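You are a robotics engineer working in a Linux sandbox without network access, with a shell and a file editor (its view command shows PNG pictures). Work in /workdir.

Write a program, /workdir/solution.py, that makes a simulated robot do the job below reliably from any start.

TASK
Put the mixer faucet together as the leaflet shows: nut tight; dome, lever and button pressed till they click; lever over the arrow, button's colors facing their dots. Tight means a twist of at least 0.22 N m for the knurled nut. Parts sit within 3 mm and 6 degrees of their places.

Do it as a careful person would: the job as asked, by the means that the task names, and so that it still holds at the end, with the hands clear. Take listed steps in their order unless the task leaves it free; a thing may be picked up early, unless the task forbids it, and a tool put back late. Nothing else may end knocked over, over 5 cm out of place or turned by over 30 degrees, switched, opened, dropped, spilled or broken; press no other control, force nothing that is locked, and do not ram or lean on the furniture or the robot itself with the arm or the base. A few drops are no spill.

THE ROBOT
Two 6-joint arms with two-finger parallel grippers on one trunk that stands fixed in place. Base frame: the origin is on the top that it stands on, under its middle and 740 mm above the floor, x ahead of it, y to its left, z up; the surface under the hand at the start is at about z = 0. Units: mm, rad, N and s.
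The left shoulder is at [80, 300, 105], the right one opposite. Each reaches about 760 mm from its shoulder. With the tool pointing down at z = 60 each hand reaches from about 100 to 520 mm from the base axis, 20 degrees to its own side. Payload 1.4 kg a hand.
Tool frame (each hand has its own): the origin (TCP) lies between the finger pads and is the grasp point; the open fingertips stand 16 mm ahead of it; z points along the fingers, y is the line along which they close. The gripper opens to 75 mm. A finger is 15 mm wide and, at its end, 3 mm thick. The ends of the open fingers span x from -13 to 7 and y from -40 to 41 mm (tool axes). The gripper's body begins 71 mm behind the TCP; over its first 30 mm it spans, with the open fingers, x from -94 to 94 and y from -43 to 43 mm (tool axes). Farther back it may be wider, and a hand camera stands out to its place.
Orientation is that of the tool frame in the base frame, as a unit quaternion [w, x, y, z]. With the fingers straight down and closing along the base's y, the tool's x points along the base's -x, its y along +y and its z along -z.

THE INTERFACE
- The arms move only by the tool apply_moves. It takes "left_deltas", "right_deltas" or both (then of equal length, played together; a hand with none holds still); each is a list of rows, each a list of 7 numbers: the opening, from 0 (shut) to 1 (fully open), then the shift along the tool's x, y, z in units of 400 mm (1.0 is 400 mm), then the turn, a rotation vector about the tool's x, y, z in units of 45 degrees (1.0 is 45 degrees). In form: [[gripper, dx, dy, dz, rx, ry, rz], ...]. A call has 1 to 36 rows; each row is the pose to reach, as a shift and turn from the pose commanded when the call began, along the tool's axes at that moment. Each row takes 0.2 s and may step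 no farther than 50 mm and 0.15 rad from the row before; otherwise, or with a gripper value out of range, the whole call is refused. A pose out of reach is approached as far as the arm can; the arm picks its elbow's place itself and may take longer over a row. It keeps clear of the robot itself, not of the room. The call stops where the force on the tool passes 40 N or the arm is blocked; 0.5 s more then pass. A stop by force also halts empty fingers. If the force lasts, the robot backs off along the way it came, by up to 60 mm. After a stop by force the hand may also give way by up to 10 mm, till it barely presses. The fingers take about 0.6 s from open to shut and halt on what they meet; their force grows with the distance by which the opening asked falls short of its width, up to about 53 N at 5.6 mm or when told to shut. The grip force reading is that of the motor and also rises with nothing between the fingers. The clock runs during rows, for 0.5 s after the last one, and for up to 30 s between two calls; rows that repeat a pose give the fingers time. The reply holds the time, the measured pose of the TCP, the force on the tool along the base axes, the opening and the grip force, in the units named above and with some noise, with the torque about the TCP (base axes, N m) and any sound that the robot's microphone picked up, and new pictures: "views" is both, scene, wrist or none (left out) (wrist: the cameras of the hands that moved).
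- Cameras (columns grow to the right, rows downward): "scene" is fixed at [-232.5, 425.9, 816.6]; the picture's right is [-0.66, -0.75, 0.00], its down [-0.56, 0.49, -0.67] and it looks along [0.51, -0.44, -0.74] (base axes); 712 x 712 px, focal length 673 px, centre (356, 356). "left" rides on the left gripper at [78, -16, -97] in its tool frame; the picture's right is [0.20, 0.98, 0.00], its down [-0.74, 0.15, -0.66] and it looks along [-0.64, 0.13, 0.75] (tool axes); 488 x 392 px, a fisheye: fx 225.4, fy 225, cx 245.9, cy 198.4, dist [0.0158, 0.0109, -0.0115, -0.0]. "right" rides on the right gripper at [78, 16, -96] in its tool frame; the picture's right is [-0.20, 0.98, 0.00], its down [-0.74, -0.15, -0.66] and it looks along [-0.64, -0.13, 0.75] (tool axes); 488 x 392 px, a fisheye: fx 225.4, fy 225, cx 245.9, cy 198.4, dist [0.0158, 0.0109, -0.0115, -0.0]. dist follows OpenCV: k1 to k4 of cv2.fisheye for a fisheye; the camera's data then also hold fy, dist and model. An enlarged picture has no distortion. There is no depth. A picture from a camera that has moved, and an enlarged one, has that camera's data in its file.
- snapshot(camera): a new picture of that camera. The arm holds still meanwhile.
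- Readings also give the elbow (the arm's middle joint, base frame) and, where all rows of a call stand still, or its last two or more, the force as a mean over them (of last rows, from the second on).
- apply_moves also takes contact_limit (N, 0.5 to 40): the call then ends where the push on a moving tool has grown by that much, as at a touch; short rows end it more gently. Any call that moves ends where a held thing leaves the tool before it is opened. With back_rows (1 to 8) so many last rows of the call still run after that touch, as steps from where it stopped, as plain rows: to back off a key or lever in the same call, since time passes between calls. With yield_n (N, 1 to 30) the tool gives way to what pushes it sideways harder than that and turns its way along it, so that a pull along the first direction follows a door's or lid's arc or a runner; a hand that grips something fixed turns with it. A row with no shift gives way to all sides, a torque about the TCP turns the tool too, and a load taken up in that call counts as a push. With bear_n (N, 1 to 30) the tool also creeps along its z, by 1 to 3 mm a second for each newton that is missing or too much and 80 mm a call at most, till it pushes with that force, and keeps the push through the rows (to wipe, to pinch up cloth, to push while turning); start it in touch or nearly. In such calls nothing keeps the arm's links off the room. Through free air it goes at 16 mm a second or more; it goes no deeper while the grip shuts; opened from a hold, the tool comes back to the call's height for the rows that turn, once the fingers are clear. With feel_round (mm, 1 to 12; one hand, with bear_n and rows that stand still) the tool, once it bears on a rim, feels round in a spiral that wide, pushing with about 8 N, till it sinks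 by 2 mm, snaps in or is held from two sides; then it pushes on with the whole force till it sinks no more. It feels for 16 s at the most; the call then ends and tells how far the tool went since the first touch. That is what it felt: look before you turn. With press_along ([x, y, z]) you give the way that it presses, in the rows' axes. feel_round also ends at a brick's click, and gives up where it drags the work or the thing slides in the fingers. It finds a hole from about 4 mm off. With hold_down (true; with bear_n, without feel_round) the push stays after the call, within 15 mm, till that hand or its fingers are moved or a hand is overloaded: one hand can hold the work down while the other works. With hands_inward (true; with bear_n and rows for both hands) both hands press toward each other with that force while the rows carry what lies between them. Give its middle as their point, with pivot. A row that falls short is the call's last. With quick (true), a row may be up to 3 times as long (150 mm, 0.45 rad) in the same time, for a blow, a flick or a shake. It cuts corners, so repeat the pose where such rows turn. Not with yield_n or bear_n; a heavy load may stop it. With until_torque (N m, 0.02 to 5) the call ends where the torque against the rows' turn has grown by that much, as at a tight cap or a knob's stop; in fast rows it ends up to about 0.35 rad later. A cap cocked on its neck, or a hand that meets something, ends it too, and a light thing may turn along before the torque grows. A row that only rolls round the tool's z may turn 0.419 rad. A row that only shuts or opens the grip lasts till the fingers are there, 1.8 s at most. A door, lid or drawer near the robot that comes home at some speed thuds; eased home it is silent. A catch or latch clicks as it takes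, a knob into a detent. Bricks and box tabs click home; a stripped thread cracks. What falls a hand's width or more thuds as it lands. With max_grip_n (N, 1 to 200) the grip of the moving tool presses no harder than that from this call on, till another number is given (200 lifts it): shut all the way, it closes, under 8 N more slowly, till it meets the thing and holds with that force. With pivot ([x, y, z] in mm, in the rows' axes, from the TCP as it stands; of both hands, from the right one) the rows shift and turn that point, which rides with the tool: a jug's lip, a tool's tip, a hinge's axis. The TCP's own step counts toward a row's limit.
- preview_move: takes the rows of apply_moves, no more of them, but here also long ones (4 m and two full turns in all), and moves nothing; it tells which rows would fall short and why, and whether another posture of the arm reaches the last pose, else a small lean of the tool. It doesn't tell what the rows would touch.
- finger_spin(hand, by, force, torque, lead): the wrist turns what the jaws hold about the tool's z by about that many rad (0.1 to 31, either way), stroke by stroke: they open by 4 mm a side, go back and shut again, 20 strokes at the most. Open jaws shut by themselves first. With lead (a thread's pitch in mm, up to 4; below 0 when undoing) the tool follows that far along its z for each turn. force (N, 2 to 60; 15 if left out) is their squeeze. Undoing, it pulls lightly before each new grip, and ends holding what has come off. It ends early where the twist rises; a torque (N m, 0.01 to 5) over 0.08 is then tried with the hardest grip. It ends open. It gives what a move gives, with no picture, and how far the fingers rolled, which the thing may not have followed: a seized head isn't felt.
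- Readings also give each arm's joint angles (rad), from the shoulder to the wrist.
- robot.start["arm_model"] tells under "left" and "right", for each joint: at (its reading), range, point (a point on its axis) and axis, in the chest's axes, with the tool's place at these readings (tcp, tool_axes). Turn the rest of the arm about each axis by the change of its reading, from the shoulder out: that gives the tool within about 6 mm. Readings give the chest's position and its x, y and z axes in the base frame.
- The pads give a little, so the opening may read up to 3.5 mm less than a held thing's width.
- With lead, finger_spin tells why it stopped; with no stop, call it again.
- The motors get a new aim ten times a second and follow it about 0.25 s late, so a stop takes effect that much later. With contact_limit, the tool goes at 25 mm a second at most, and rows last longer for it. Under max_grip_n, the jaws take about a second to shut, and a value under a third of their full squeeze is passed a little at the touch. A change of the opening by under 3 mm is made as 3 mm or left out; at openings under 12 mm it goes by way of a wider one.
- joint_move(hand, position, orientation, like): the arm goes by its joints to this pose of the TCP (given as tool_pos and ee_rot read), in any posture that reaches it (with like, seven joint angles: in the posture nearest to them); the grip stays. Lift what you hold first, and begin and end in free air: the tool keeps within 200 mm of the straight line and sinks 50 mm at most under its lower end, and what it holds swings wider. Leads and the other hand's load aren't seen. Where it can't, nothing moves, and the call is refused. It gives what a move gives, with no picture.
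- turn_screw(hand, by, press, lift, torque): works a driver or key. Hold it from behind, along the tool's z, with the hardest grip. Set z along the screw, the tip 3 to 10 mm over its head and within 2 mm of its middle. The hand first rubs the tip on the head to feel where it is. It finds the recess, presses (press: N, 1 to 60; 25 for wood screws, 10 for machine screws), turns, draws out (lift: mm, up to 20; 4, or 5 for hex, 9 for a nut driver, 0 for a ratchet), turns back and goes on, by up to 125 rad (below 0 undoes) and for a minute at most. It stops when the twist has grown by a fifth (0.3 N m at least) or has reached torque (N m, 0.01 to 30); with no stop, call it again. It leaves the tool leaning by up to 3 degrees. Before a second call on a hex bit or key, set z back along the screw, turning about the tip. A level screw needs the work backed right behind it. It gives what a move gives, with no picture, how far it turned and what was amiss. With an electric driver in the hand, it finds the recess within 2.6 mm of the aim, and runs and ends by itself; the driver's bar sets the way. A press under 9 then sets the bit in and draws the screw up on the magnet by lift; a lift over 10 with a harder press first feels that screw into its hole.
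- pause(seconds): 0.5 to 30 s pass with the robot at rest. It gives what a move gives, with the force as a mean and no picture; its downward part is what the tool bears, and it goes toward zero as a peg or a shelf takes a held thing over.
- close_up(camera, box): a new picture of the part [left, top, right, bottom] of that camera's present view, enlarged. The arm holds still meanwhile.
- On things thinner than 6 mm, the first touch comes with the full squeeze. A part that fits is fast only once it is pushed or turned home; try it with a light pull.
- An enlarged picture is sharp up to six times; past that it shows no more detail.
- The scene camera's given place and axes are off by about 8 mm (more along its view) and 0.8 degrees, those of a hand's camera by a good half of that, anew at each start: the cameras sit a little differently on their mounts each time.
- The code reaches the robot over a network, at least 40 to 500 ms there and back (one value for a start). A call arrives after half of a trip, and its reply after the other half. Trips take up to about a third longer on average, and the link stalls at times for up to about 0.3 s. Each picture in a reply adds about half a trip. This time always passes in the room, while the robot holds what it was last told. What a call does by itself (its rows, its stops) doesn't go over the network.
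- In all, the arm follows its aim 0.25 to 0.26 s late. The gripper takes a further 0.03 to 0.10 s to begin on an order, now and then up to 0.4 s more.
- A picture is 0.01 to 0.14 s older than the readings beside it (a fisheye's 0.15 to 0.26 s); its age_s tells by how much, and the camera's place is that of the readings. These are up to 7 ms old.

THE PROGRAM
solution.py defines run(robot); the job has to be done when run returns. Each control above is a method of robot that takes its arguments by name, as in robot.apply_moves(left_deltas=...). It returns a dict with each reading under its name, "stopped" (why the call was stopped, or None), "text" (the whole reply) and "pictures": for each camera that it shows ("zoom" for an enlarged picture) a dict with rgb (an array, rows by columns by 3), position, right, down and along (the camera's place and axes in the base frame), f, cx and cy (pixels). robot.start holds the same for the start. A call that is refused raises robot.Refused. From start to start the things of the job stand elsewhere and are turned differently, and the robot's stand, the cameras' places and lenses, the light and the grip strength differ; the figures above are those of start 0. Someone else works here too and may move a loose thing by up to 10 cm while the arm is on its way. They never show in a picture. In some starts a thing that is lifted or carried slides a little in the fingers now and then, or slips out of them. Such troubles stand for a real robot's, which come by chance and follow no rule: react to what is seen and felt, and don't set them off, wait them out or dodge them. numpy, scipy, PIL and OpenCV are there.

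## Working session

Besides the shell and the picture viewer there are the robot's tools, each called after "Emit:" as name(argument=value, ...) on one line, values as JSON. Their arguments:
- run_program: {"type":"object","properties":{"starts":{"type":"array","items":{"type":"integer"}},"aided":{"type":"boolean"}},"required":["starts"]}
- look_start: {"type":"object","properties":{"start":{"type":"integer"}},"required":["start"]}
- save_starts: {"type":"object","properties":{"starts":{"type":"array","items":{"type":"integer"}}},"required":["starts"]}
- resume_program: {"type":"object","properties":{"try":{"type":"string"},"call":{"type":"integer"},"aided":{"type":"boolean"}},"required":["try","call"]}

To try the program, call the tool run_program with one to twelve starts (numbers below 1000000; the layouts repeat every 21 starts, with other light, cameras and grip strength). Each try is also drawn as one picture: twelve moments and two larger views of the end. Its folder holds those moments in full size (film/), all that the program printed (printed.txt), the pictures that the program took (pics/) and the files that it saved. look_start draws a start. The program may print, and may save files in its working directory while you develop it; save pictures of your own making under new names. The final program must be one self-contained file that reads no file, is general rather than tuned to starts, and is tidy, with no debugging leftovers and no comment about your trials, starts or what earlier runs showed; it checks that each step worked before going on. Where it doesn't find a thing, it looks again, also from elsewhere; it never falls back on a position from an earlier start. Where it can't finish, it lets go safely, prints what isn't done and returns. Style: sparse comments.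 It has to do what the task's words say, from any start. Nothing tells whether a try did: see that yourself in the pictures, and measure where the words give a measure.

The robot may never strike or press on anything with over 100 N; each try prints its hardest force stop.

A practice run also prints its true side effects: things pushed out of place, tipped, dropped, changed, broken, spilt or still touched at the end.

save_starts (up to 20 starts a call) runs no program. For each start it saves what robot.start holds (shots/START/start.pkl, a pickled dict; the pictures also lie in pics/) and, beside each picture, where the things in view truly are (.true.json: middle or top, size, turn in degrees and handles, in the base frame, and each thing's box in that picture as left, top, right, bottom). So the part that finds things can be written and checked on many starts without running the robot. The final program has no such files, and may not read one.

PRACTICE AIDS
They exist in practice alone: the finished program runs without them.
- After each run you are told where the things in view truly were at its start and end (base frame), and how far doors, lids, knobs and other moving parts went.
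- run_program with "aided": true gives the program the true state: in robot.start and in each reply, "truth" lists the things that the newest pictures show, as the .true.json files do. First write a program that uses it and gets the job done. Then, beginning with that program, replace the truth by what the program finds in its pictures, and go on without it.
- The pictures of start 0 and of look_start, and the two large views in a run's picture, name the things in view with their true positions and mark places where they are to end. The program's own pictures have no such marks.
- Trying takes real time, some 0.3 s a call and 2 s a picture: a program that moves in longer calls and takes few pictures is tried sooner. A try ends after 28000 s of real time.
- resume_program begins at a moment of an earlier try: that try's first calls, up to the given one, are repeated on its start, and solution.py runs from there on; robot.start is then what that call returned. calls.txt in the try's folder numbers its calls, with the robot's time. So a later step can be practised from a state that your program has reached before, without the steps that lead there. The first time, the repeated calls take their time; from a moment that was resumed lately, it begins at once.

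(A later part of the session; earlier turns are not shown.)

```bash
cd /workdir/runs; cat > /workdir/dev/last.py <<'E'
import sys,glob,cv2,numpy as np,os
rows=[]
for d in sorted(glob.glob('/workdir/runs/%s_*'%sys.argv[1])):
    p=sorted(glob.glob(d+'/pics/*.png'))+sorted(glob.glob(d+'/pics/*.jpg'))
    p=sorted(p,key=lambda s:int(os.path.basename(s).split('_')[0]))
    print(d,len(p),[os.path.basename(q) for q in p[-2:]])
    ims=[cv2.resize(cv2.imread(q),(300,300)) for q in p[-2:]]
    cv2.putText(ims[0],d.split('_')[-1],(5,20),0,0.7,(0,255,255),2)
    rows.append(np.vstack(ims))
cv2.imwrite('/tmp/m.jpg',np.hstack(rows))
E
python3 /workdir/dev/last.py 053; sed -n 756,1030p /workdir/solution.py
```

```text
/workdir/runs/053_start20 135 ['618_zoom.png', '619_zoom.png']
/workdir/runs/053_start22 140 ['676_zoom.png', '677_zoom.png']
/workdir/runs/053_start23 139 ['630_zoom.png', '631_zoom.png']
/workdir/runs/053_start24 157 ['713_zoom.png', '714_zoom.png']
/workdir/runs/053_start25 138 ['766_zoom.png', '767_zoom.png']
/workdir/runs/053_start27 141 ['655_zoom.png', '656_zoom.png']
# ---------------------------------------------------------------- the arms

LOW = np.array([-2.583, -1.536, 0.035, -1.536, 0.035, -2.059])
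HIGH = np.array([3.019, 2.059, 3.054, 1.536, 3.107, 2.059])
WRIST_TO_TCP = np.array([44, 0, 166.3])
SAG = rad([0, 0.06, 0.14, 0.2, 0.75, 0.5])
STIFFNESS = np.array([85, 85, 85, 10, 10, 10])


def links(side, q):
    """The frames of the six joints and of the tool; side is 1 for the left arm, -1 for the right."""
    q = np.moveaxis(q, -1, 0)
    steps = (shift(60, 300 * side, 105) @ turn(0, 0, -side * q[0]),
             shift(20, 0, 0) @ turn(0, q[1], 0),
             shift(0, 0, 264) @ turn(0, q[2] - np.pi / 2, 0),
             shift(245, 0, 60) @ turn(0, q[3] - np.pi / 2, 0),
             shift(0, 0, -74) @ turn(side * (q[4] - np.pi / 2), 0, 0),
             turn(0, 0, side * q[5]),
             np.diag([-1, 1, -1, 1]) @ shift(*WRIST_TO_TCP))
    return np.array(list(itertools.accumulate(steps, np.matmul)))


def joints(side, T):
    """Joint angles for tool poses; nan where the arm is too short."""
    x, y, z = np.moveaxis(at(T, -WRIST_TO_TCP) - [60, 300 * side, 105], -1, 0)
    azimuth = np.arctan2(y, x)
    R = turn(0, 0, -azimuth) @ T
    pitch = np.arctan2(R[..., 0, 2], -R[..., 2, 2])
    yaw = np.arcsin(np.clip(R[..., 1, 2], -1, 1))
    r, z = np.hypot(x, y) - 20 - 74 * np.sin(pitch), z + 74 * np.cos(pitch)
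    c = (264 ** 2 + r * r + z * z - 245 ** 2 - 60 ** 2) / (2 * 264 * np.hypot(r, z))
    upper = np.pi / 2 - np.arctan2(z, r) - np.arccos(np.where(abs(c) < 0.995, c, np.nan))
    fore = np.pi / 2 - np.arctan2(z - 264 * np.cos(upper), r - 264 * np.sin(upper)) + np.arctan2(60, 245)
    back = turn(0, -pitch, 0).swapaxes(-1, -2) @ R
    roll = np.arctan2(back[..., 0, 1], -back[..., 0, 0])
    return vector(-azimuth * side, upper, fore - upper, np.pi - pitch - fore, np.pi / 2 + side * yaw, -side * roll)


def levers(side, frames, point, force):
    """The torque (N m) that a force at a point puts on each joint."""
    axes = np.array([s * F[..., :3, i] for F, i, s in zip(frames, (2, 1, 1, 1, 0, 2), (-side, 1, 1, 1, side, side))])
    return np.moveaxis((np.cross(point - frames[:6, ..., :3, 3], force) * axes).sum(-1), 0, -1) / 1000


def weight(side, q):
    frames = links(side, np.nan_to_num(q))
    masses = ((1, [0, 0, 132], 12), (2, [122, 0, 30], 9), (3, [0, 0, -37], 4), (5, [-5, 0, -60], 10))
    return sum(levers(side, frames, at(frames[i], p), -m * UP) * (np.arange(6) <= i) for i, p, m in masses)


def room(q):
    """How far the joints are from their stops."""
    return np.nan_to_num(np.minimum(q - LOW, HIGH - q).min(-1), nan=-1.0)


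def finger(width, side):
    """Points on both faces of a finger, in the tool's frame."""
    points = []
    for z in (16, 11, 5, -3, -12, -22, -33, -45, -56):
        back, thickness = np.interp(z, [-58, -52, -39, 16], [-96, -80, -58, -6]), np.interp(z, [-55, -10, 16], [24, 7, 3])
        for x in np.linspace(back, 6.5, int((6.5 - back) / (4 + (16 - z) / 7)) + 1):
            points += [(x, side * (width / 2 + y), z) for y in (0, thickness)]
    return np.array(points)


def hand(width, side):
    """Balls (x, y, z, radius) that make up a hand."""
    fingers = np.r_[finger(width, 1), finger(width, -1)]
    palm = [(x, y, -73, 15) for x in np.linspace(-81, -7, 5) for y in np.linspace(-1, 1, 5) * max(28, width / 2 + 9)]
    motor = [(-44, 0, z, 33) for z in (-110, -140, -170, -200)]
    camera = [(x, -16 * side * x / 84, -108, 12) for x in (10, 32, 54)] + [(84, -16 * side, -104, 22)]
    return np.r_[np.c_[fingers, np.zeros(len(fingers))], palm, motor, camera]


class Arm:
    """One arm. Its poses are true ones in the block's frame: the readings, put right by calibration."""

    def __init__(self, robot, name, sounds):
        self.robot, self.name, self.sounds, self.side = robot, name, sounds, 1 if name == "left" else -1
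        self.lens = {k: v for k, v in robot.start["pictures"][name].items() if k != "rgb"}
        self.offsets, self.sag, self.stand = np.zeros(6), SAG, np.eye(4)
        self.read(robot.start)
        self.aim = self.motors.copy()
        self.given_mount = inv(links(self.side, self.motors)[-1]) @ camera_pose(self.lens)
        self.mount = self.given_mount
        self.opening, self.lead, self.load, self.hold = self.width, np.zeros(6), None, None

    def read(self, reply):
        self.reply = reply
        angles = np.delete(reply[self.name + "_joint angles"], 2)
        q = joints(self.side, pose(links(self.side, angles)[-1, :3, :3], reply[self.name + "_tool_pos"]))
        self.motors = q if abs(q - angles).max() < 0.02 else angles
        self.width = reply[self.name + "_grip_width"]
        self.force, self.torque = np.array(reply[self.name + "_ft_force"]), np.array(reply[self.name + "_wrist_torque"])

    def listen(self, reply):
        for line in reply["text"].splitlines():
            if line.startswith("heard"):
                self.sounds += re.findall("snap|click|pop", line)

    def frames(self, motors):
        return self.stand @ links(self.side, motors + self.offsets + self.sag * weight(self.side, motors))

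    def tool_at(self, motors):
        return self.frames(motors)[-1]

    @property
    def tool(self):
        return self.tool_at(self.motors)

    @property
    def carried(self):
        return self.tool @ self.hold

    @property
    def base(self):
        return at(self.stand, [60, 300 * self.side, 0])

    def motors_for(self, T):
        q = joints(self.side, inv(self.stand) @ T) - self.offsets
        return q - self.sag * weight(self.side, q)

    def azimuth(self, point):
        return np.arctan2(point[1] - self.base[1], point[0] - self.base[0])

    def parking(self):
        azimuth = max(0.6 * self.side, np.arcsin(np.clip((SIDE_WALL + 135 - self.base[1]) / 230, -1, 0.3)))
        return self.motors_for(shift(*self.base) @ turn(0, 0, azimuth) @ shift(230, 0, 240) @ leaning(0, rad(25)))

    def rows(self, aims):
        steps = inv(links(self.side, self.aim)[-1]) @ links(self.side, aims)[-1]
        rows = np.c_[np.full(len(steps), min(self.opening / 75, 1.0)), steps[:, :3, 3] / 400, rotvec(steps) / (np.pi / 4)]
        return {self.name + "_deltas": rows.tolist()}

    def allows(self, T):
        """Whether the robot, which keeps its hands off its body, lets the tool come down to this pose with a little to spare."""
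        nearer = shift(*6 * unit((self.base - T[:3, 3]) * [1, 1, 0])) @ T
        aims = self.motors_for(np.array([raised(T, 35), T, nearer]))
        aims = aims[room(aims) > 0]
        way = np.linspace(self.aim, aims[0], 7)[1:-1]
        way[:, 2] = np.minimum(way[:, 2], 1.7)
        try:
            text = self.robot.preview_move(**self.rows(np.r_[way, aims]))["text"]
        except self.robot.Refused:
            return True
        return not re.search("row [678]: [^;]*body", text)

    def play(self, aims, **options):
        """Runs through joint aims. Gives why the robot stopped, or None."""
        aims = np.array(aims)
        for i in range(0, len(aims), 36):
            try:
                self.read(self.robot.apply_moves(**self.rows(aims[i:i + 36]), **options))
            except self.robot.Refused as refusal:
                raise Trouble(f"the {self.name} arm refused a move: {refusal}") from refusal
            self.aim = aims[i:i + 36][-1]
            self.listen(self.reply)
            if self.load and self.width < self.load.width - 7:
                part = self.unload()
                part.lose()
                self.slacken()
                raise Trouble(f"the {part.name} slipped out")
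            if self.reply["stopped"]:
                self.slacken()
                break
        return self.reply["stopped"]

    def slacken(self):
        self.aim, self.lead = self.motors.copy(), np.zeros(6)

    def unload(self):
        part, self.load.pose, self.load = self.load, self.carried, None
        return part

    def go(self, aims):
        """A move through free air."""
        stop = self.play(aims)
        if stop:
            raise Trouble(f"the {self.name} arm stopped: {stop}")
        self.aim = np.clip(self.aim, self.motors - 0.03, self.motors + 0.03)
        self.lead = self.aim - self.motors

    def grip(self, opening, **options):
        self.opening = opening
        return self.play([self.aim] * 2, **options)

    def trace(self, poses, push=0.0, **options):
        """Runs through tool poses, allowing for the joints' friction and bearing down with this force."""
        poses = np.reshape(poses, (-1, 4, 4))
        q = self.motors_for(poses)
        if room(q).min() < 0:
            raise Trouble(f"out of the {self.name} arm's reach")
        path = [self.aim]
        for aim in q + self.lead + levers(self.side, self.frames(q), poses[:, :3, 3], -push * UP) / STIFFNESS:
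            path += self.swing(path[-1], aim)
        return self.play(path[1:] + path[-1:], **options)

    def creep(self, T):
        """A step that also makes up for what the last one fell short."""
        if self.trace(T):
            raise Trouble(f"the {self.name} hand met something")
        self.lead = np.clip(self.aim - self.motors, -0.04, 0.04)

    def descend(self, T, point, tolerance):
        """Brings a point of the tool down to its place in ever shorter steps, so that the joints do not reverse."""
        tries = 4
        for _ in range(24):
            miss = at(self.tool, point) - at(T, point)
            centred = norm(miss[:2]) < tolerance
            if miss[2] < tolerance:
                tries -= 1
                if centred or not tries:
                    return
            self.creep(raised(T, max(0.55 * miss[2] - (tolerance if centred else 0.2), min(miss[2] - 0.2, 0))))
        self.slacken()
        if norm(miss) > 8:
            raise Trouble(f"the {self.name} hand does not get down")

    def rise(self, height):
        """Straight up, as far as the arm reaches."""
        aims = self.motors_for(between(self.tool, raised(self.tool, height), 10))
        path = [self.aim]
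        for aim in itertools.takewhile(lambda q: room(q) > 0, aims):
            path += self.swing(path[-1], aim)
        self.go(path)

    def swing(self, a, b):
        """Joint aims from a to b, in steps that a row may take."""
        for n in itertools.count(int(abs(b - a).max() / 0.1) + 1):
            aims = a + np.outer(0.5 - 0.5 * np.cos(np.linspace(0, np.pi, n + 1)), b - a)
            tools = links(self.side, aims)[-1]
            steps = inv(tools[:-1]) @ tools[1:]
            if norm(steps[:, :3, 3], axis=1).max() < 40 and norm(rotvec(steps), axis=1).max() < 0.13:
                return list(aims[1:])

    def fisheye(self, C):
        r = np.maximum(np.hypot(C[..., 0], C[..., 1]), 1e-9)
        a = np.arctan2(r, C[..., 2])
        a = a * np.polyval([*self.lens["dist"][::-1], 1], np.minimum(a * a, 2))
        return C[..., :2] * (a / r)[..., None] * [self.lens["f"], self.lens["fy"]] + [self.lens["cx"], self.lens["cy"]]

    def look(self, points, margin=6):
        """An enlarged picture that holds these points."""
        uv = self.fisheye(at(inv(self.tool @ self.mount), points))
        low = np.clip(uv.min(0) - margin, [30, 0], [420, 300])
        high = np.clip(uv.max(0) + margin, low + 30, [458, 340])
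        reply = self.robot.close_up(camera=self.name, box=[int(v) for v in (*low, *high)])
        self.listen(reply)
        picture = reply["pictures"]["zoom"]
        motors = joints(self.side, camera_pose(picture) @ inv(self.given_mount))
        self.motors = motors if np.isfinite(motors).all() else self.motors
        view = View(picture, self.tool @ self.mount)
        view.motors = self.motors
        for side in (1, -1):
            view.free[view.hull(at(self.tool, finger(self.width - 2, side) * [1.05, 1.03, 1.05]))] = 0
        return view

    def calibrate(self, views, blocks):
        """Fits joint offsets, sag, camera mount and stand to the block's poses in these views."""
        motors, cameras = np.array([v.motors for v in views]), inv(blocks) @ np.array([v.camera for v in views])
        spread = np.r_[[0.015] * 3, [0.04] * 3, [0.007] * 3, [4] * 3, [0.03] * 3, [20] * 3, SAG * 0.4 + 1e-5]
        stand, base = self.stand, self.base

        def misses(x):
            self.offsets, self.mount = x[:6], self.given_mount @ twist(x[6:12])
            self.stand, self.sag = about(base, twist(x[12:18])) @ stand, SAG + x[18:]
            D = inv(cameras) @ self.tool_at(motors) @ self.mount
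            return np.r_[D[:, :3, 3].ravel(), 250 * rotvec(D).ravel(), 0.5 * x / spread]

        x = least_squares(misses, np.zeros(len(spread)), x_scale=spread, loss="soft_l1").x
        return np.sqrt(np.mean(misses(x)[:3 * len(motors)] ** 2))


# ---------------------------------------------------------------- planning
```

View /tmp/m.jpg

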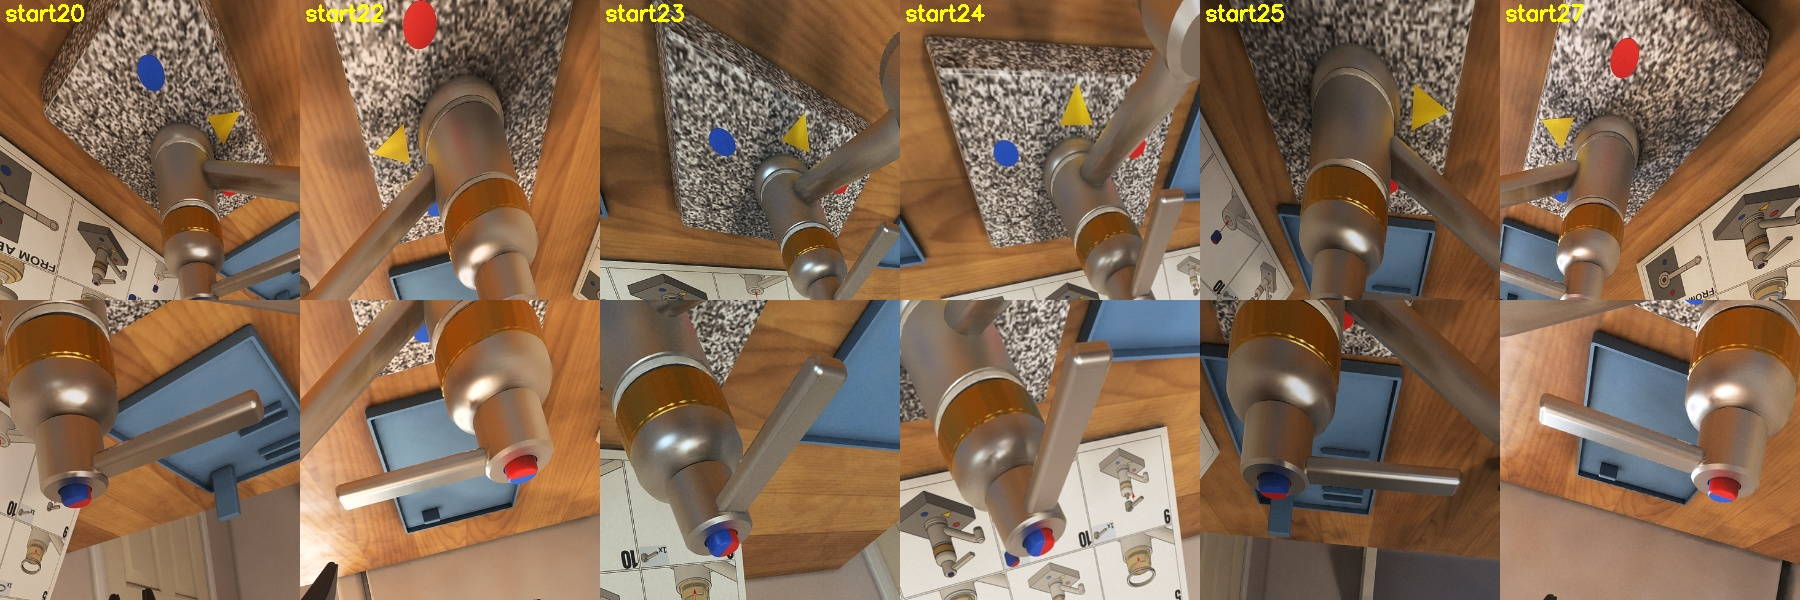

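Emit:
run_program(starts=[28,30,32,33,34,36,37,38], aided=false)

```text
start 28: the program ran to its end; ended at 1261 s after 602 calls; force stops 0; side effects: none; picture: runs/054_start28/film.png
truly, at the start (base frame, mm): foot ring middle [170.0, 84.0, 6.0], turned 100.0 degrees; glide ring middle [278.0, 260.0, 15.0], turned -90.0 degrees; glide ring middle [278.0, 172.0, 15.0], turned -90.0 degrees; swivel spout middle [397.0, 244.0, 30.0], turned -40.0 degrees; valve cartridge middle [321.0, -299.0, 42.0], turned 70.0 degrees; knurled nut middle [346.0, -383.0, 18.0], turned -92.0 degrees; dome cover middle [342.0, -470.0, 13.0], turned -92.0 degrees; faucet lever middle [223.0, -414.0, 11.0], turned 59.0 degrees; hot and cold button middle [237.0, -489.0, 11.0], turned -110.0 degrees; parts tray middle [320.0, 172.0, 37.0], turned -90.0 degrees; parts tray middle [304.0, -381.0, 11.0], turned -92.0 degrees; faucet block middle [315.0, -113.0, 61.0], turned -90.0 degrees
truly, at the end (base frame, mm): foot ring middle [315.0, -113.0, 38.0], turned 30.0 degrees; glide ring middle [315.0, -113.0, 101.0], turned -135.0 degrees; glide ring middle [315.0, -113.0, 46.0], turned -150.0 degrees; swivel spout middle [255.0, -113.0, 100.0], turned -90.0 degrees; knurled nut middle [315.0, -113.0, 118.0], turned -75.0 degrees; dome cover middle [315.0, -113.0, 134.0], turned -87.0 degrees; faucet lever middle [278.0, -112.0, 159.0], turned -91.0 degrees; hot and cold button middle [315.0, -113.0, 174.0], turned -89.0 degrees; parts tray middle [304.0, -381.0, 11.0], turned -92.0 degrees; parts tray middle [320.0, 172.0, 37.0], turned -90.0 degrees; faucet block middle [315.0, -113.0, 61.0], turned -90.0 degrees; leaflet middle [566.0, -169.0,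 133.0], turned -84.0 degrees
left arm calibrated to 0.3 mm
right arm calibrated to 0.3 mm
The faucet is assembled.

start 30: the program ran to its end; ended at 1024 s after 554 calls; force stops 0; side effects: none; picture: runs/054_start30/film.png
truly, at the start (base frame, mm): foot ring middle [225.0, 356.0, 6.0], turned 55.0 degrees; glide ring middle [278.0, 260.0, 15.0], turned -90.0 degrees; glide ring middle [278.0, 172.0, 15.0], turned -90.0 degrees; swivel spout middle [364.0, 84.0, 31.0], turned 1.0 degrees; valve cartridge middle [337.0, -322.0, 42.0], turned -162.0 degrees; knurled nut middle [362.0, -398.0, 18.0], turned -90.0 degrees; dome cover middle [362.0, -486.0, 13.0], turned -90.0 degrees; faucet lever middle [278.0, -451.0, 19.0], turned 0.0 degrees; hot and cold button middle [198.0, -374.0, 7.0], turned -87.0 degrees; parts tray middle [320.0, 172.0, 37.0], turned -90.0 degrees; parts tray middle [320.0, -398.0, 11.0], turned -90.0 degrees; faucet block middle [315.0, -113.0, 61.0], turned -90.0 degrees
truly, at the end (base frame, mm): foot ring middle [315.0, -113.0, 38.0], turned 52.0 degrees; glide ring middle [315.0, -113.0, 101.0], turned -174.0 degrees; glide ring middle [316.0, -113.0, 46.0], turned -146.0 degrees; swivel spout middle [255.0, -113.0, 100.0], turned -90.0 degrees; knurled nut middle [315.0, -113.0, 118.0], turned -85.0 degrees; dome cover middle [315.0, -113.0, 134.0], turned -17.0 degrees; faucet lever middle [277.0, -112.0, 159.0], turned -91.0 degrees; hot and cold button middle [315.0, -113.0, 174.0], turned -88.0 degrees; parts tray middle [320.0, -398.0, 11.0], turned -90.0 degrees; parts tray middle [320.0, 172.0, 37.0], turned -90.0 degrees; faucet block middle [315.0, -113.0, 61.0], turned -90.0 degrees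; leaflet middle [550.0, -207.0, 133.0], turned -85.0 degrees
left arm calibrated to 0.5 mm
right arm calibrated to 0.3 mm
The faucet is assembled.

start 32: the program ran to its end; ended at 1209 s after 632 calls; force stops 0; side effects: none; picture: runs/054_start32/film.png
truly, at the start (base frame, mm): foot ring middle [191.0, 238.0, 6.0], turned 64.0 degrees; glide ring middle [282.0, 185.0, 15.0], turned -89.0 degrees; glide ring middle [283.0, 97.0, 15.0], turned -89.0 degrees; swivel spout middle [367.0, 114.0, 57.0], turned -179.0 degrees; valve cartridge middle [337.0, -415.0, 42.0], turned -2.0 degrees; knurled nut middle [374.0, -499.0, 18.0], turned -94.0 degrees; dome cover middle [369.0, -587.0, 13.0], turned -94.0 degrees; faucet lever middle [176.0, -557.0, 9.0], turned 7.0 degrees; hot and cold button middle [227.0, -431.0, 7.0], turned 62.0 degrees; parts tray middle [332.0, -496.0, 11.0], turned -94.0 degrees; parts tray middle [325.0, 98.0, 37.0], turned -89.0 degrees; leaflet middle [563.0, -55.0, 133.0], turned -95.0 degrees; faucet block middle [315.0, -163.0, 61.0], turned -90.0 degrees
truly, at the end (base frame, mm): foot ring middle [315.0, -164.0, 38.0], turned 96.0 degrees; glide ring middle [316.0, -163.0, 101.0], turned -93.0 degrees; glide ring middle [316.0, -163.0, 46.0], turned -52.0 degrees; swivel spout middle [255.0, -163.0, 100.0], turned -89.0 degrees; knurled nut middle [315.0, -163.0, 118.0], turned -57.0 degrees; dome cover middle [315.0, -163.0, 134.0], turned -26.0 degrees; faucet lever middle [277.0, -162.0, 159.0], turned -90.0 degrees; hot and cold button middle [315.0, -163.0, 175.0], turned -90.0 degrees; parts tray middle [332.0, -496.0, 11.0], turned -94.0 degrees; faucet block middle [315.0, -163.0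, 61.0], turned -90.0 degrees; parts tray middle [325.0, 98.0, 37.0], turned -89.0 degrees
left arm calibrated to 0.4 mm
right arm calibrated to 0.2 mm
spout: no hand can move the spout
The faucet is assembled.

start 33: the program ran to its end; ended at 1277 s after 582 calls; force stops 0; side effects: none; picture: runs/054_start33/film.png
truly, at the start (base frame, mm): foot ring middle [161.0, 97.0, 6.0], turned -28.0 degrees; glide ring middle [297.0, 250.0, 15.0], turned -92.0 degrees; glide ring middle [294.0, 162.0, 15.0], turned -92.0 degrees; swivel spout middle [378.0, 174.0, 57.0], turned 178.0 degrees; valve cartridge middle [339.0, -364.0, 42.0], turned 170.0 degrees; knurled nut middle [377.0, -432.0, 18.0], turned -78.0 degrees; dome cover middle [395.0, -518.0, 13.0], turned -78.0 degrees; faucet lever middle [263.0, -518.0, 12.0], turned -33.0 degrees; hot and cold button middle [260.0, -434.0, 11.0], turned -92.0 degrees; parts tray middle [336.0, 161.0, 37.0], turned -92.0 degrees; parts tray middle [336.0, -441.0, 11.0], turned -78.0 degrees; faucet block middle [315.0, -113.0, 61.0], turned -90.0 degrees; leaflet middle [571.0, -118.0, 133.0], turned -92.0 degrees
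truly, at the end (base frame, mm): glide ring middle [315.0, -114.0, 101.0], turned -154.0 degrees; glide ring middle [315.0, -113.0, 46.0], turned -145.0 degrees; swivel spout middle [255.0, -114.0, 100.0], turned -89.0 degrees; knurled nut middle [315.0, -113.0, 118.0], turned -76.0 degrees; dome cover middle [315.0, -113.0, 134.0], turned 6.0 degrees; faucet lever middle [278.0, -112.0, 159.0], turned -91.0 degrees; hot and cold button middle [315.0, -113.0, 174.0], turned -93.0 degrees; parts tray middle [335.0, -441.0, 11.0], turned -78.0 degrees; parts tray middle [336.0, 161.0, 37.0], turned -92.0 degrees; faucet block middle [315.0, -113.0, 61.0], turned -90.0 degrees
left arm calibrated to 0.4 mm
right arm calibrated to 0.3 mm
The faucet is assembled.

start 34: the program ran to its end; ended at 1261 s after 702 calls; force stops 0; side effects: none; picture: runs/054_start34/film.png
truly, at the start (base frame, mm): foot ring middle [113.0, 76.0, 6.0], turned 39.0 degrees; glide ring middle [297.0, 252.0, 15.0], turned -93.0 degrees; glide ring middle [292.0, 164.0, 15.0], turned -93.0 degrees; swivel spout middle [377.0, 175.0, 57.0], turned 177.0 degrees; valve cartridge middle [310.0, -313.0, 42.0], turned -41.0 degrees; knurled nut middle [351.0, -396.0, 18.0], turned -90.0 degrees; dome cover middle [351.0, -484.0, 13.0], turned -90.0 degrees; faucet lever middle [252.0, -381.0, 14.0], turned -106.0 degrees; hot and cold button middle [238.0, -455.0, 11.0], turned -22.0 degrees; parts tray middle [334.0, 162.0, 37.0], turned -93.0 degrees; parts tray middle [309.0, -396.0, 11.0], turned -90.0 degrees; faucet block middle [315.0, -113.0, 61.0], turned -90.0 degrees; leaflet middle [570.0, -98.0, 133.0], turned -86.0 degrees
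truly, at the end (base frame, mm): foot ring middle [315.0, -113.0, 38.0], turned 118.0 degrees; glide ring middle [316.0, -113.0, 101.0], turned -153.0 degrees; glide ring middle [315.0, -113.0, 46.0], turned -122.0 degrees; swivel spout middle [255.0, -112.0, 100.0], turned -90.0 degrees; knurled nut middle [315.0, -113.0, 118.0], turned -47.0 degrees; dome cover middle [315.0, -113.0, 134.0], turned -75.0 degrees; faucet lever middle [277.0, -112.0, 159.0], turned -90.0 degrees; hot and cold button middle [315.0, -113.0, 174.0], turned -90.0 degrees; parts tray middle [309.0, -396.0, 11.0], turned -90.0 degrees; parts tray middle [334.0, 162.0, 37.0], turned -93.0 degrees; faucet block middle [315.0, -113.0, 61.0], turned -90.0 degrees
left arm calibrated to 0.3 mm
right arm calibrated to 0.4 mm
foot ring: the foot ring slipped out
spout: the spout slipped out
dome: the dome is no longer there
lever: the lever slipped out
The faucet is assembled.

start 36: the program ran to its end; ended at 1161 s after 617 calls; force stops 0; side effects: none; picture: runs/054_start36/film.png
truly, at the start (base frame, mm): foot ring middle [188.0, 240.0, 6.0], turned 170.0 degrees; glide ring middle [298.0, 236.0, 15.0], turned -95.0 degrees; glide ring middle [291.0, 148.0, 15.0], turned -95.0 degrees; swivel spout middle [376.0, 157.0, 57.0], turned 175.0 degrees; valve cartridge middle [326.0, -342.0, 42.0], turned 6.0 degrees; knurled nut middle [376.0, -432.0, 18.0], turned -82.0 degrees; dome cover middle [396.0, -520.0, 13.0], turned -78.0 degrees; faucet lever middle [300.0, -496.0, 19.0], turned 8.0 degrees; hot and cold button middle [198.0, -347.0, 7.0], turned 16.0 degrees; parts tray middle [333.0, 145.0, 37.0], turned -95.0 degrees; parts tray middle [334.0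, -438.0, 11.0], turned -82.0 degrees; faucet block middle [315.0, -113.0, 61.0], turned -90.0 degrees; leaflet middle [572.0, -120.0, 133.0], turned -91.0 degrees
truly, at the end (base frame, mm): glide ring middle [315.0, -113.0, 46.0], turned -146.0 degrees; glide ring middle [315.0, -113.0, 101.0], turned -140.0 degrees; swivel spout middle [255.0, -113.0, 100.0], turned -90.0 degrees; knurled nut middle [315.0, -113.0, 118.0], turned -53.0 degrees; dome cover middle [315.0, -113.0, 134.0], turned -90.0 degrees; faucet lever middle [278.0, -112.0, 159.0], turned -91.0 degrees; hot and cold button middle [315.0, -113.0, 174.0], turned -90.0 degrees; parts tray middle [335.0, -438.0, 11.0], turned -82.0 degrees; parts tray middle [333.0, 145.0, 37.0], turned -95.0 degrees; faucet block middle [315.0, -113.0, 61.0], turned -90.0 degrees
left arm calibrated to 0.4 mm
right arm calibrated to 0.3 mm
nut: the nut slipped out
The faucet is assembled.

start 37: the program ran to its end; ended at 1219 s after 614 calls; force stops 0; side effects: none; picture: runs/054_start37/film.png
truly, at the start (base frame, mm): foot ring middle [159.0, 147.0, 6.0], turned 1.0 degrees; glide ring middle [222.0, 313.0, 15.0], turned -87.0 degrees; glide ring middle [227.0, 225.0, 15.0], turned -87.0 degrees; swivel spout middle [311.0, 251.0, 57.0], turned -178.0 degrees; valve cartridge middle [301.0, -263.0, 42.0], turned -12.0 degrees; knurled nut middle [306.0, -345.0, 18.0], turned -95.0 degrees; dome cover middle [298.0, -419.0, 13.0], turned 34.0 degrees; faucet lever middle [166.0, -418.0, 17.0], turned 63.0 degrees; hot and cold button middle [241.0, -315.0, 11.0], turned -146.0 degrees; parts tray middle [269.0, 227.0, 37.0], turned -87.0 degrees; parts tray middle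 [264.0, -341.0, 11.0], turned -95.0 degrees; faucet block middle [265.0, -63.0, 61.0], turned -90.0 degrees; leaflet middle [500.0, 19.0, 133.0], turned -98.0 degrees
truly, at the end (base frame, mm): foot ring middle [265.0, -63.0, 38.0], turned -66.0 degrees; glide ring middle [265.0, -63.0, 46.0], turned 121.0 degrees; glide ring middle [265.0, -63.0, 101.0], turned -144.0 degrees; swivel spout middle [205.0, -63.0, 100.0], turned -90.0 degrees; knurled nut middle [265.0, -63.0, 118.0], turned -95.0 degrees; dome cover middle [265.0, -63.0, 134.0], turned 72.0 degrees; faucet lever middle [228.0, -62.0, 159.0], turned -91.0 degrees; hot and cold button middle [265.0, -63.0, 174.0], turned -87.0 degrees; parts tray middle [264.0, -342.0, 11.0], turned -95.0 degrees; parts tray middle [267.0, 227.0, 37.0], turned -87.0 degrees; faucet block middle [265.0, -63.0, 61.0], turned -90.0 degrees
truly, parts that move: tall freezer door turns from 0 (shut) to 112 (open) degrees: 0 at the start, 0 to 0 on the way, 0 at the end
left arm calibrated to 0.4 mm
right arm calibrated to 0.6 mm
lever: the lever is no longer there
The faucet is assembled.

start 38: the program ran to its end; ended at 1151 s after 654 calls; force stops 0; side effects: none; picture: runs/054_start38/film.png
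truly, at the start (base frame, mm): foot ring middle [131.0, 224.0, 6.0], turned -1.0 degrees; glide ring middle [295.0, 246.0, 15.0], turned -92.0 degrees; glide ring middle [292.0, 158.0, 15.0], turned -91.0 degrees; swivel spout middle [382.0, 103.0, 35.0], turned 8.0 degrees; valve cartridge middle [331.0, -309.0, 42.0], turned 99.0 degrees; knurled nut middle [376.0, -411.0, 18.0], turned -92.0 degrees; dome cover middle [373.0, -499.0, 13.0], turned -92.0 degrees; faucet lever middle [258.0, -486.0, 15.0], turned -155.0 degrees; hot and cold button middle [214.0, -352.0, 7.0], turned 105.0 degrees; parts tray middle [334.0, -410.0, 11.0], turned -92.0 degrees; parts tray middle [334.0, 157.0, 37.0], turned -92.0 degrees; leaflet middle [560.0, -159.0, 133.0], turned -88.0 degrees; faucet block middle [315.0, -113.0, 61.0], turned -90.0 degrees
truly, at the end (base frame, mm): foot ring middle [315.0, -113.0, 38.0], turned -179.0 degrees; glide ring middle [315.0, -113.0, 46.0], turned -154.0 degrees; glide ring middle [314.0, -113.0, 101.0], turned -143.0 degrees; swivel spout middle [255.0, -115.0, 100.0], turned -88.0 degrees; knurled nut middle [315.0, -113.0, 118.0], turned -67.0 degrees; dome cover middle [315.0, -113.0, 134.0], turned -33.0 degrees; faucet lever middle [278.0, -113.0, 159.0], turned -90.0 degrees; hot and cold button middle [315.0, -113.0, 174.0], turned -90.0 degrees; parts tray middle [335.0, -408.0, 11.0], turned -92.0 degrees; parts tray middle [334.0, 159.0, 37.0], turned -92.0 degrees; faucet block middle [315.0, -113.0, 61.0], turned -90.0 degrees; leaflet middle [560.0, -159.0, 133.0], turned -88.0 degrees
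left arm calibrated to 0.3 mm
right arm calibrated to 0.3 mm
The faucet is assembled.
```

```bash
cd /workdir/runs; cat > /workdir/dev/last.py <<'E'
import sys,glob,cv2,numpy as np,os
rows=[]
for d in sorted(glob.glob('/workdir/runs/%s_*'%sys.argv[1])):
    p=sorted(glob.glob(d+'/pics/*.png'),key=lambda s:int(os.path.basename(s).split('_')[0]))
    ims=[cv2.resize(cv2.imread(q),(240,240),interpolation=cv2.INTER_AREA) for q in p[-4:]]
    cv2.putText(ims[0],d.split('_')[-1],(5,20),0,0.7,(0,255,255),2)
    rows.append(np.vstack(ims))
cv2.imwrite('/tmp/m.jpg',np.hstack(rows))
E
python3 /workdir/dev/last.py 054; grep -n -i "stroke\|torque\|twist" 051_start106/log.txt | cut -c1-220 | tail -30
```

```text
188:  stroke 144.1 None [0.05, 0.01, 0.05] 53.2
189:  stroke 144.5 None [0.22, -0.24, 0.03] 53.5
190:  stroke 143.9 None [0.25, -0.1, 0.06] 53.5
191:  stroke 143.8 None [0.34, -0.11, 0.07] 52.8
192:  stroke 143.6 None [0.33, -0.31, 0.06] 52.1
193:  stroke 143.7 None [-0.08, 0.14, -0.01] 52.8
194:  stroke 143.5 None [0.19, -0.09, 0.05] 53.5
195:   [374] stopped in row 27 (right hand): the torque grew by the amount asked; the commanded pose is now the measured one
196:  stroke 97.6 stopped in row 27 (right hand): the torque grew by the amount asked; the commanded pose is now the measured one [0.05, 0.01, -0.09] 52.1
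197:   [378] stopped in row 11 (right hand): the torque grew by the amount asked; the commanded pose is now the measured one
198:  stroke 10.4 stopped in row 11 (right hand): the torque grew by the amount asked; the commanded pose is now the measured one [-0.01, 0.17, -0.01] 52.1
```

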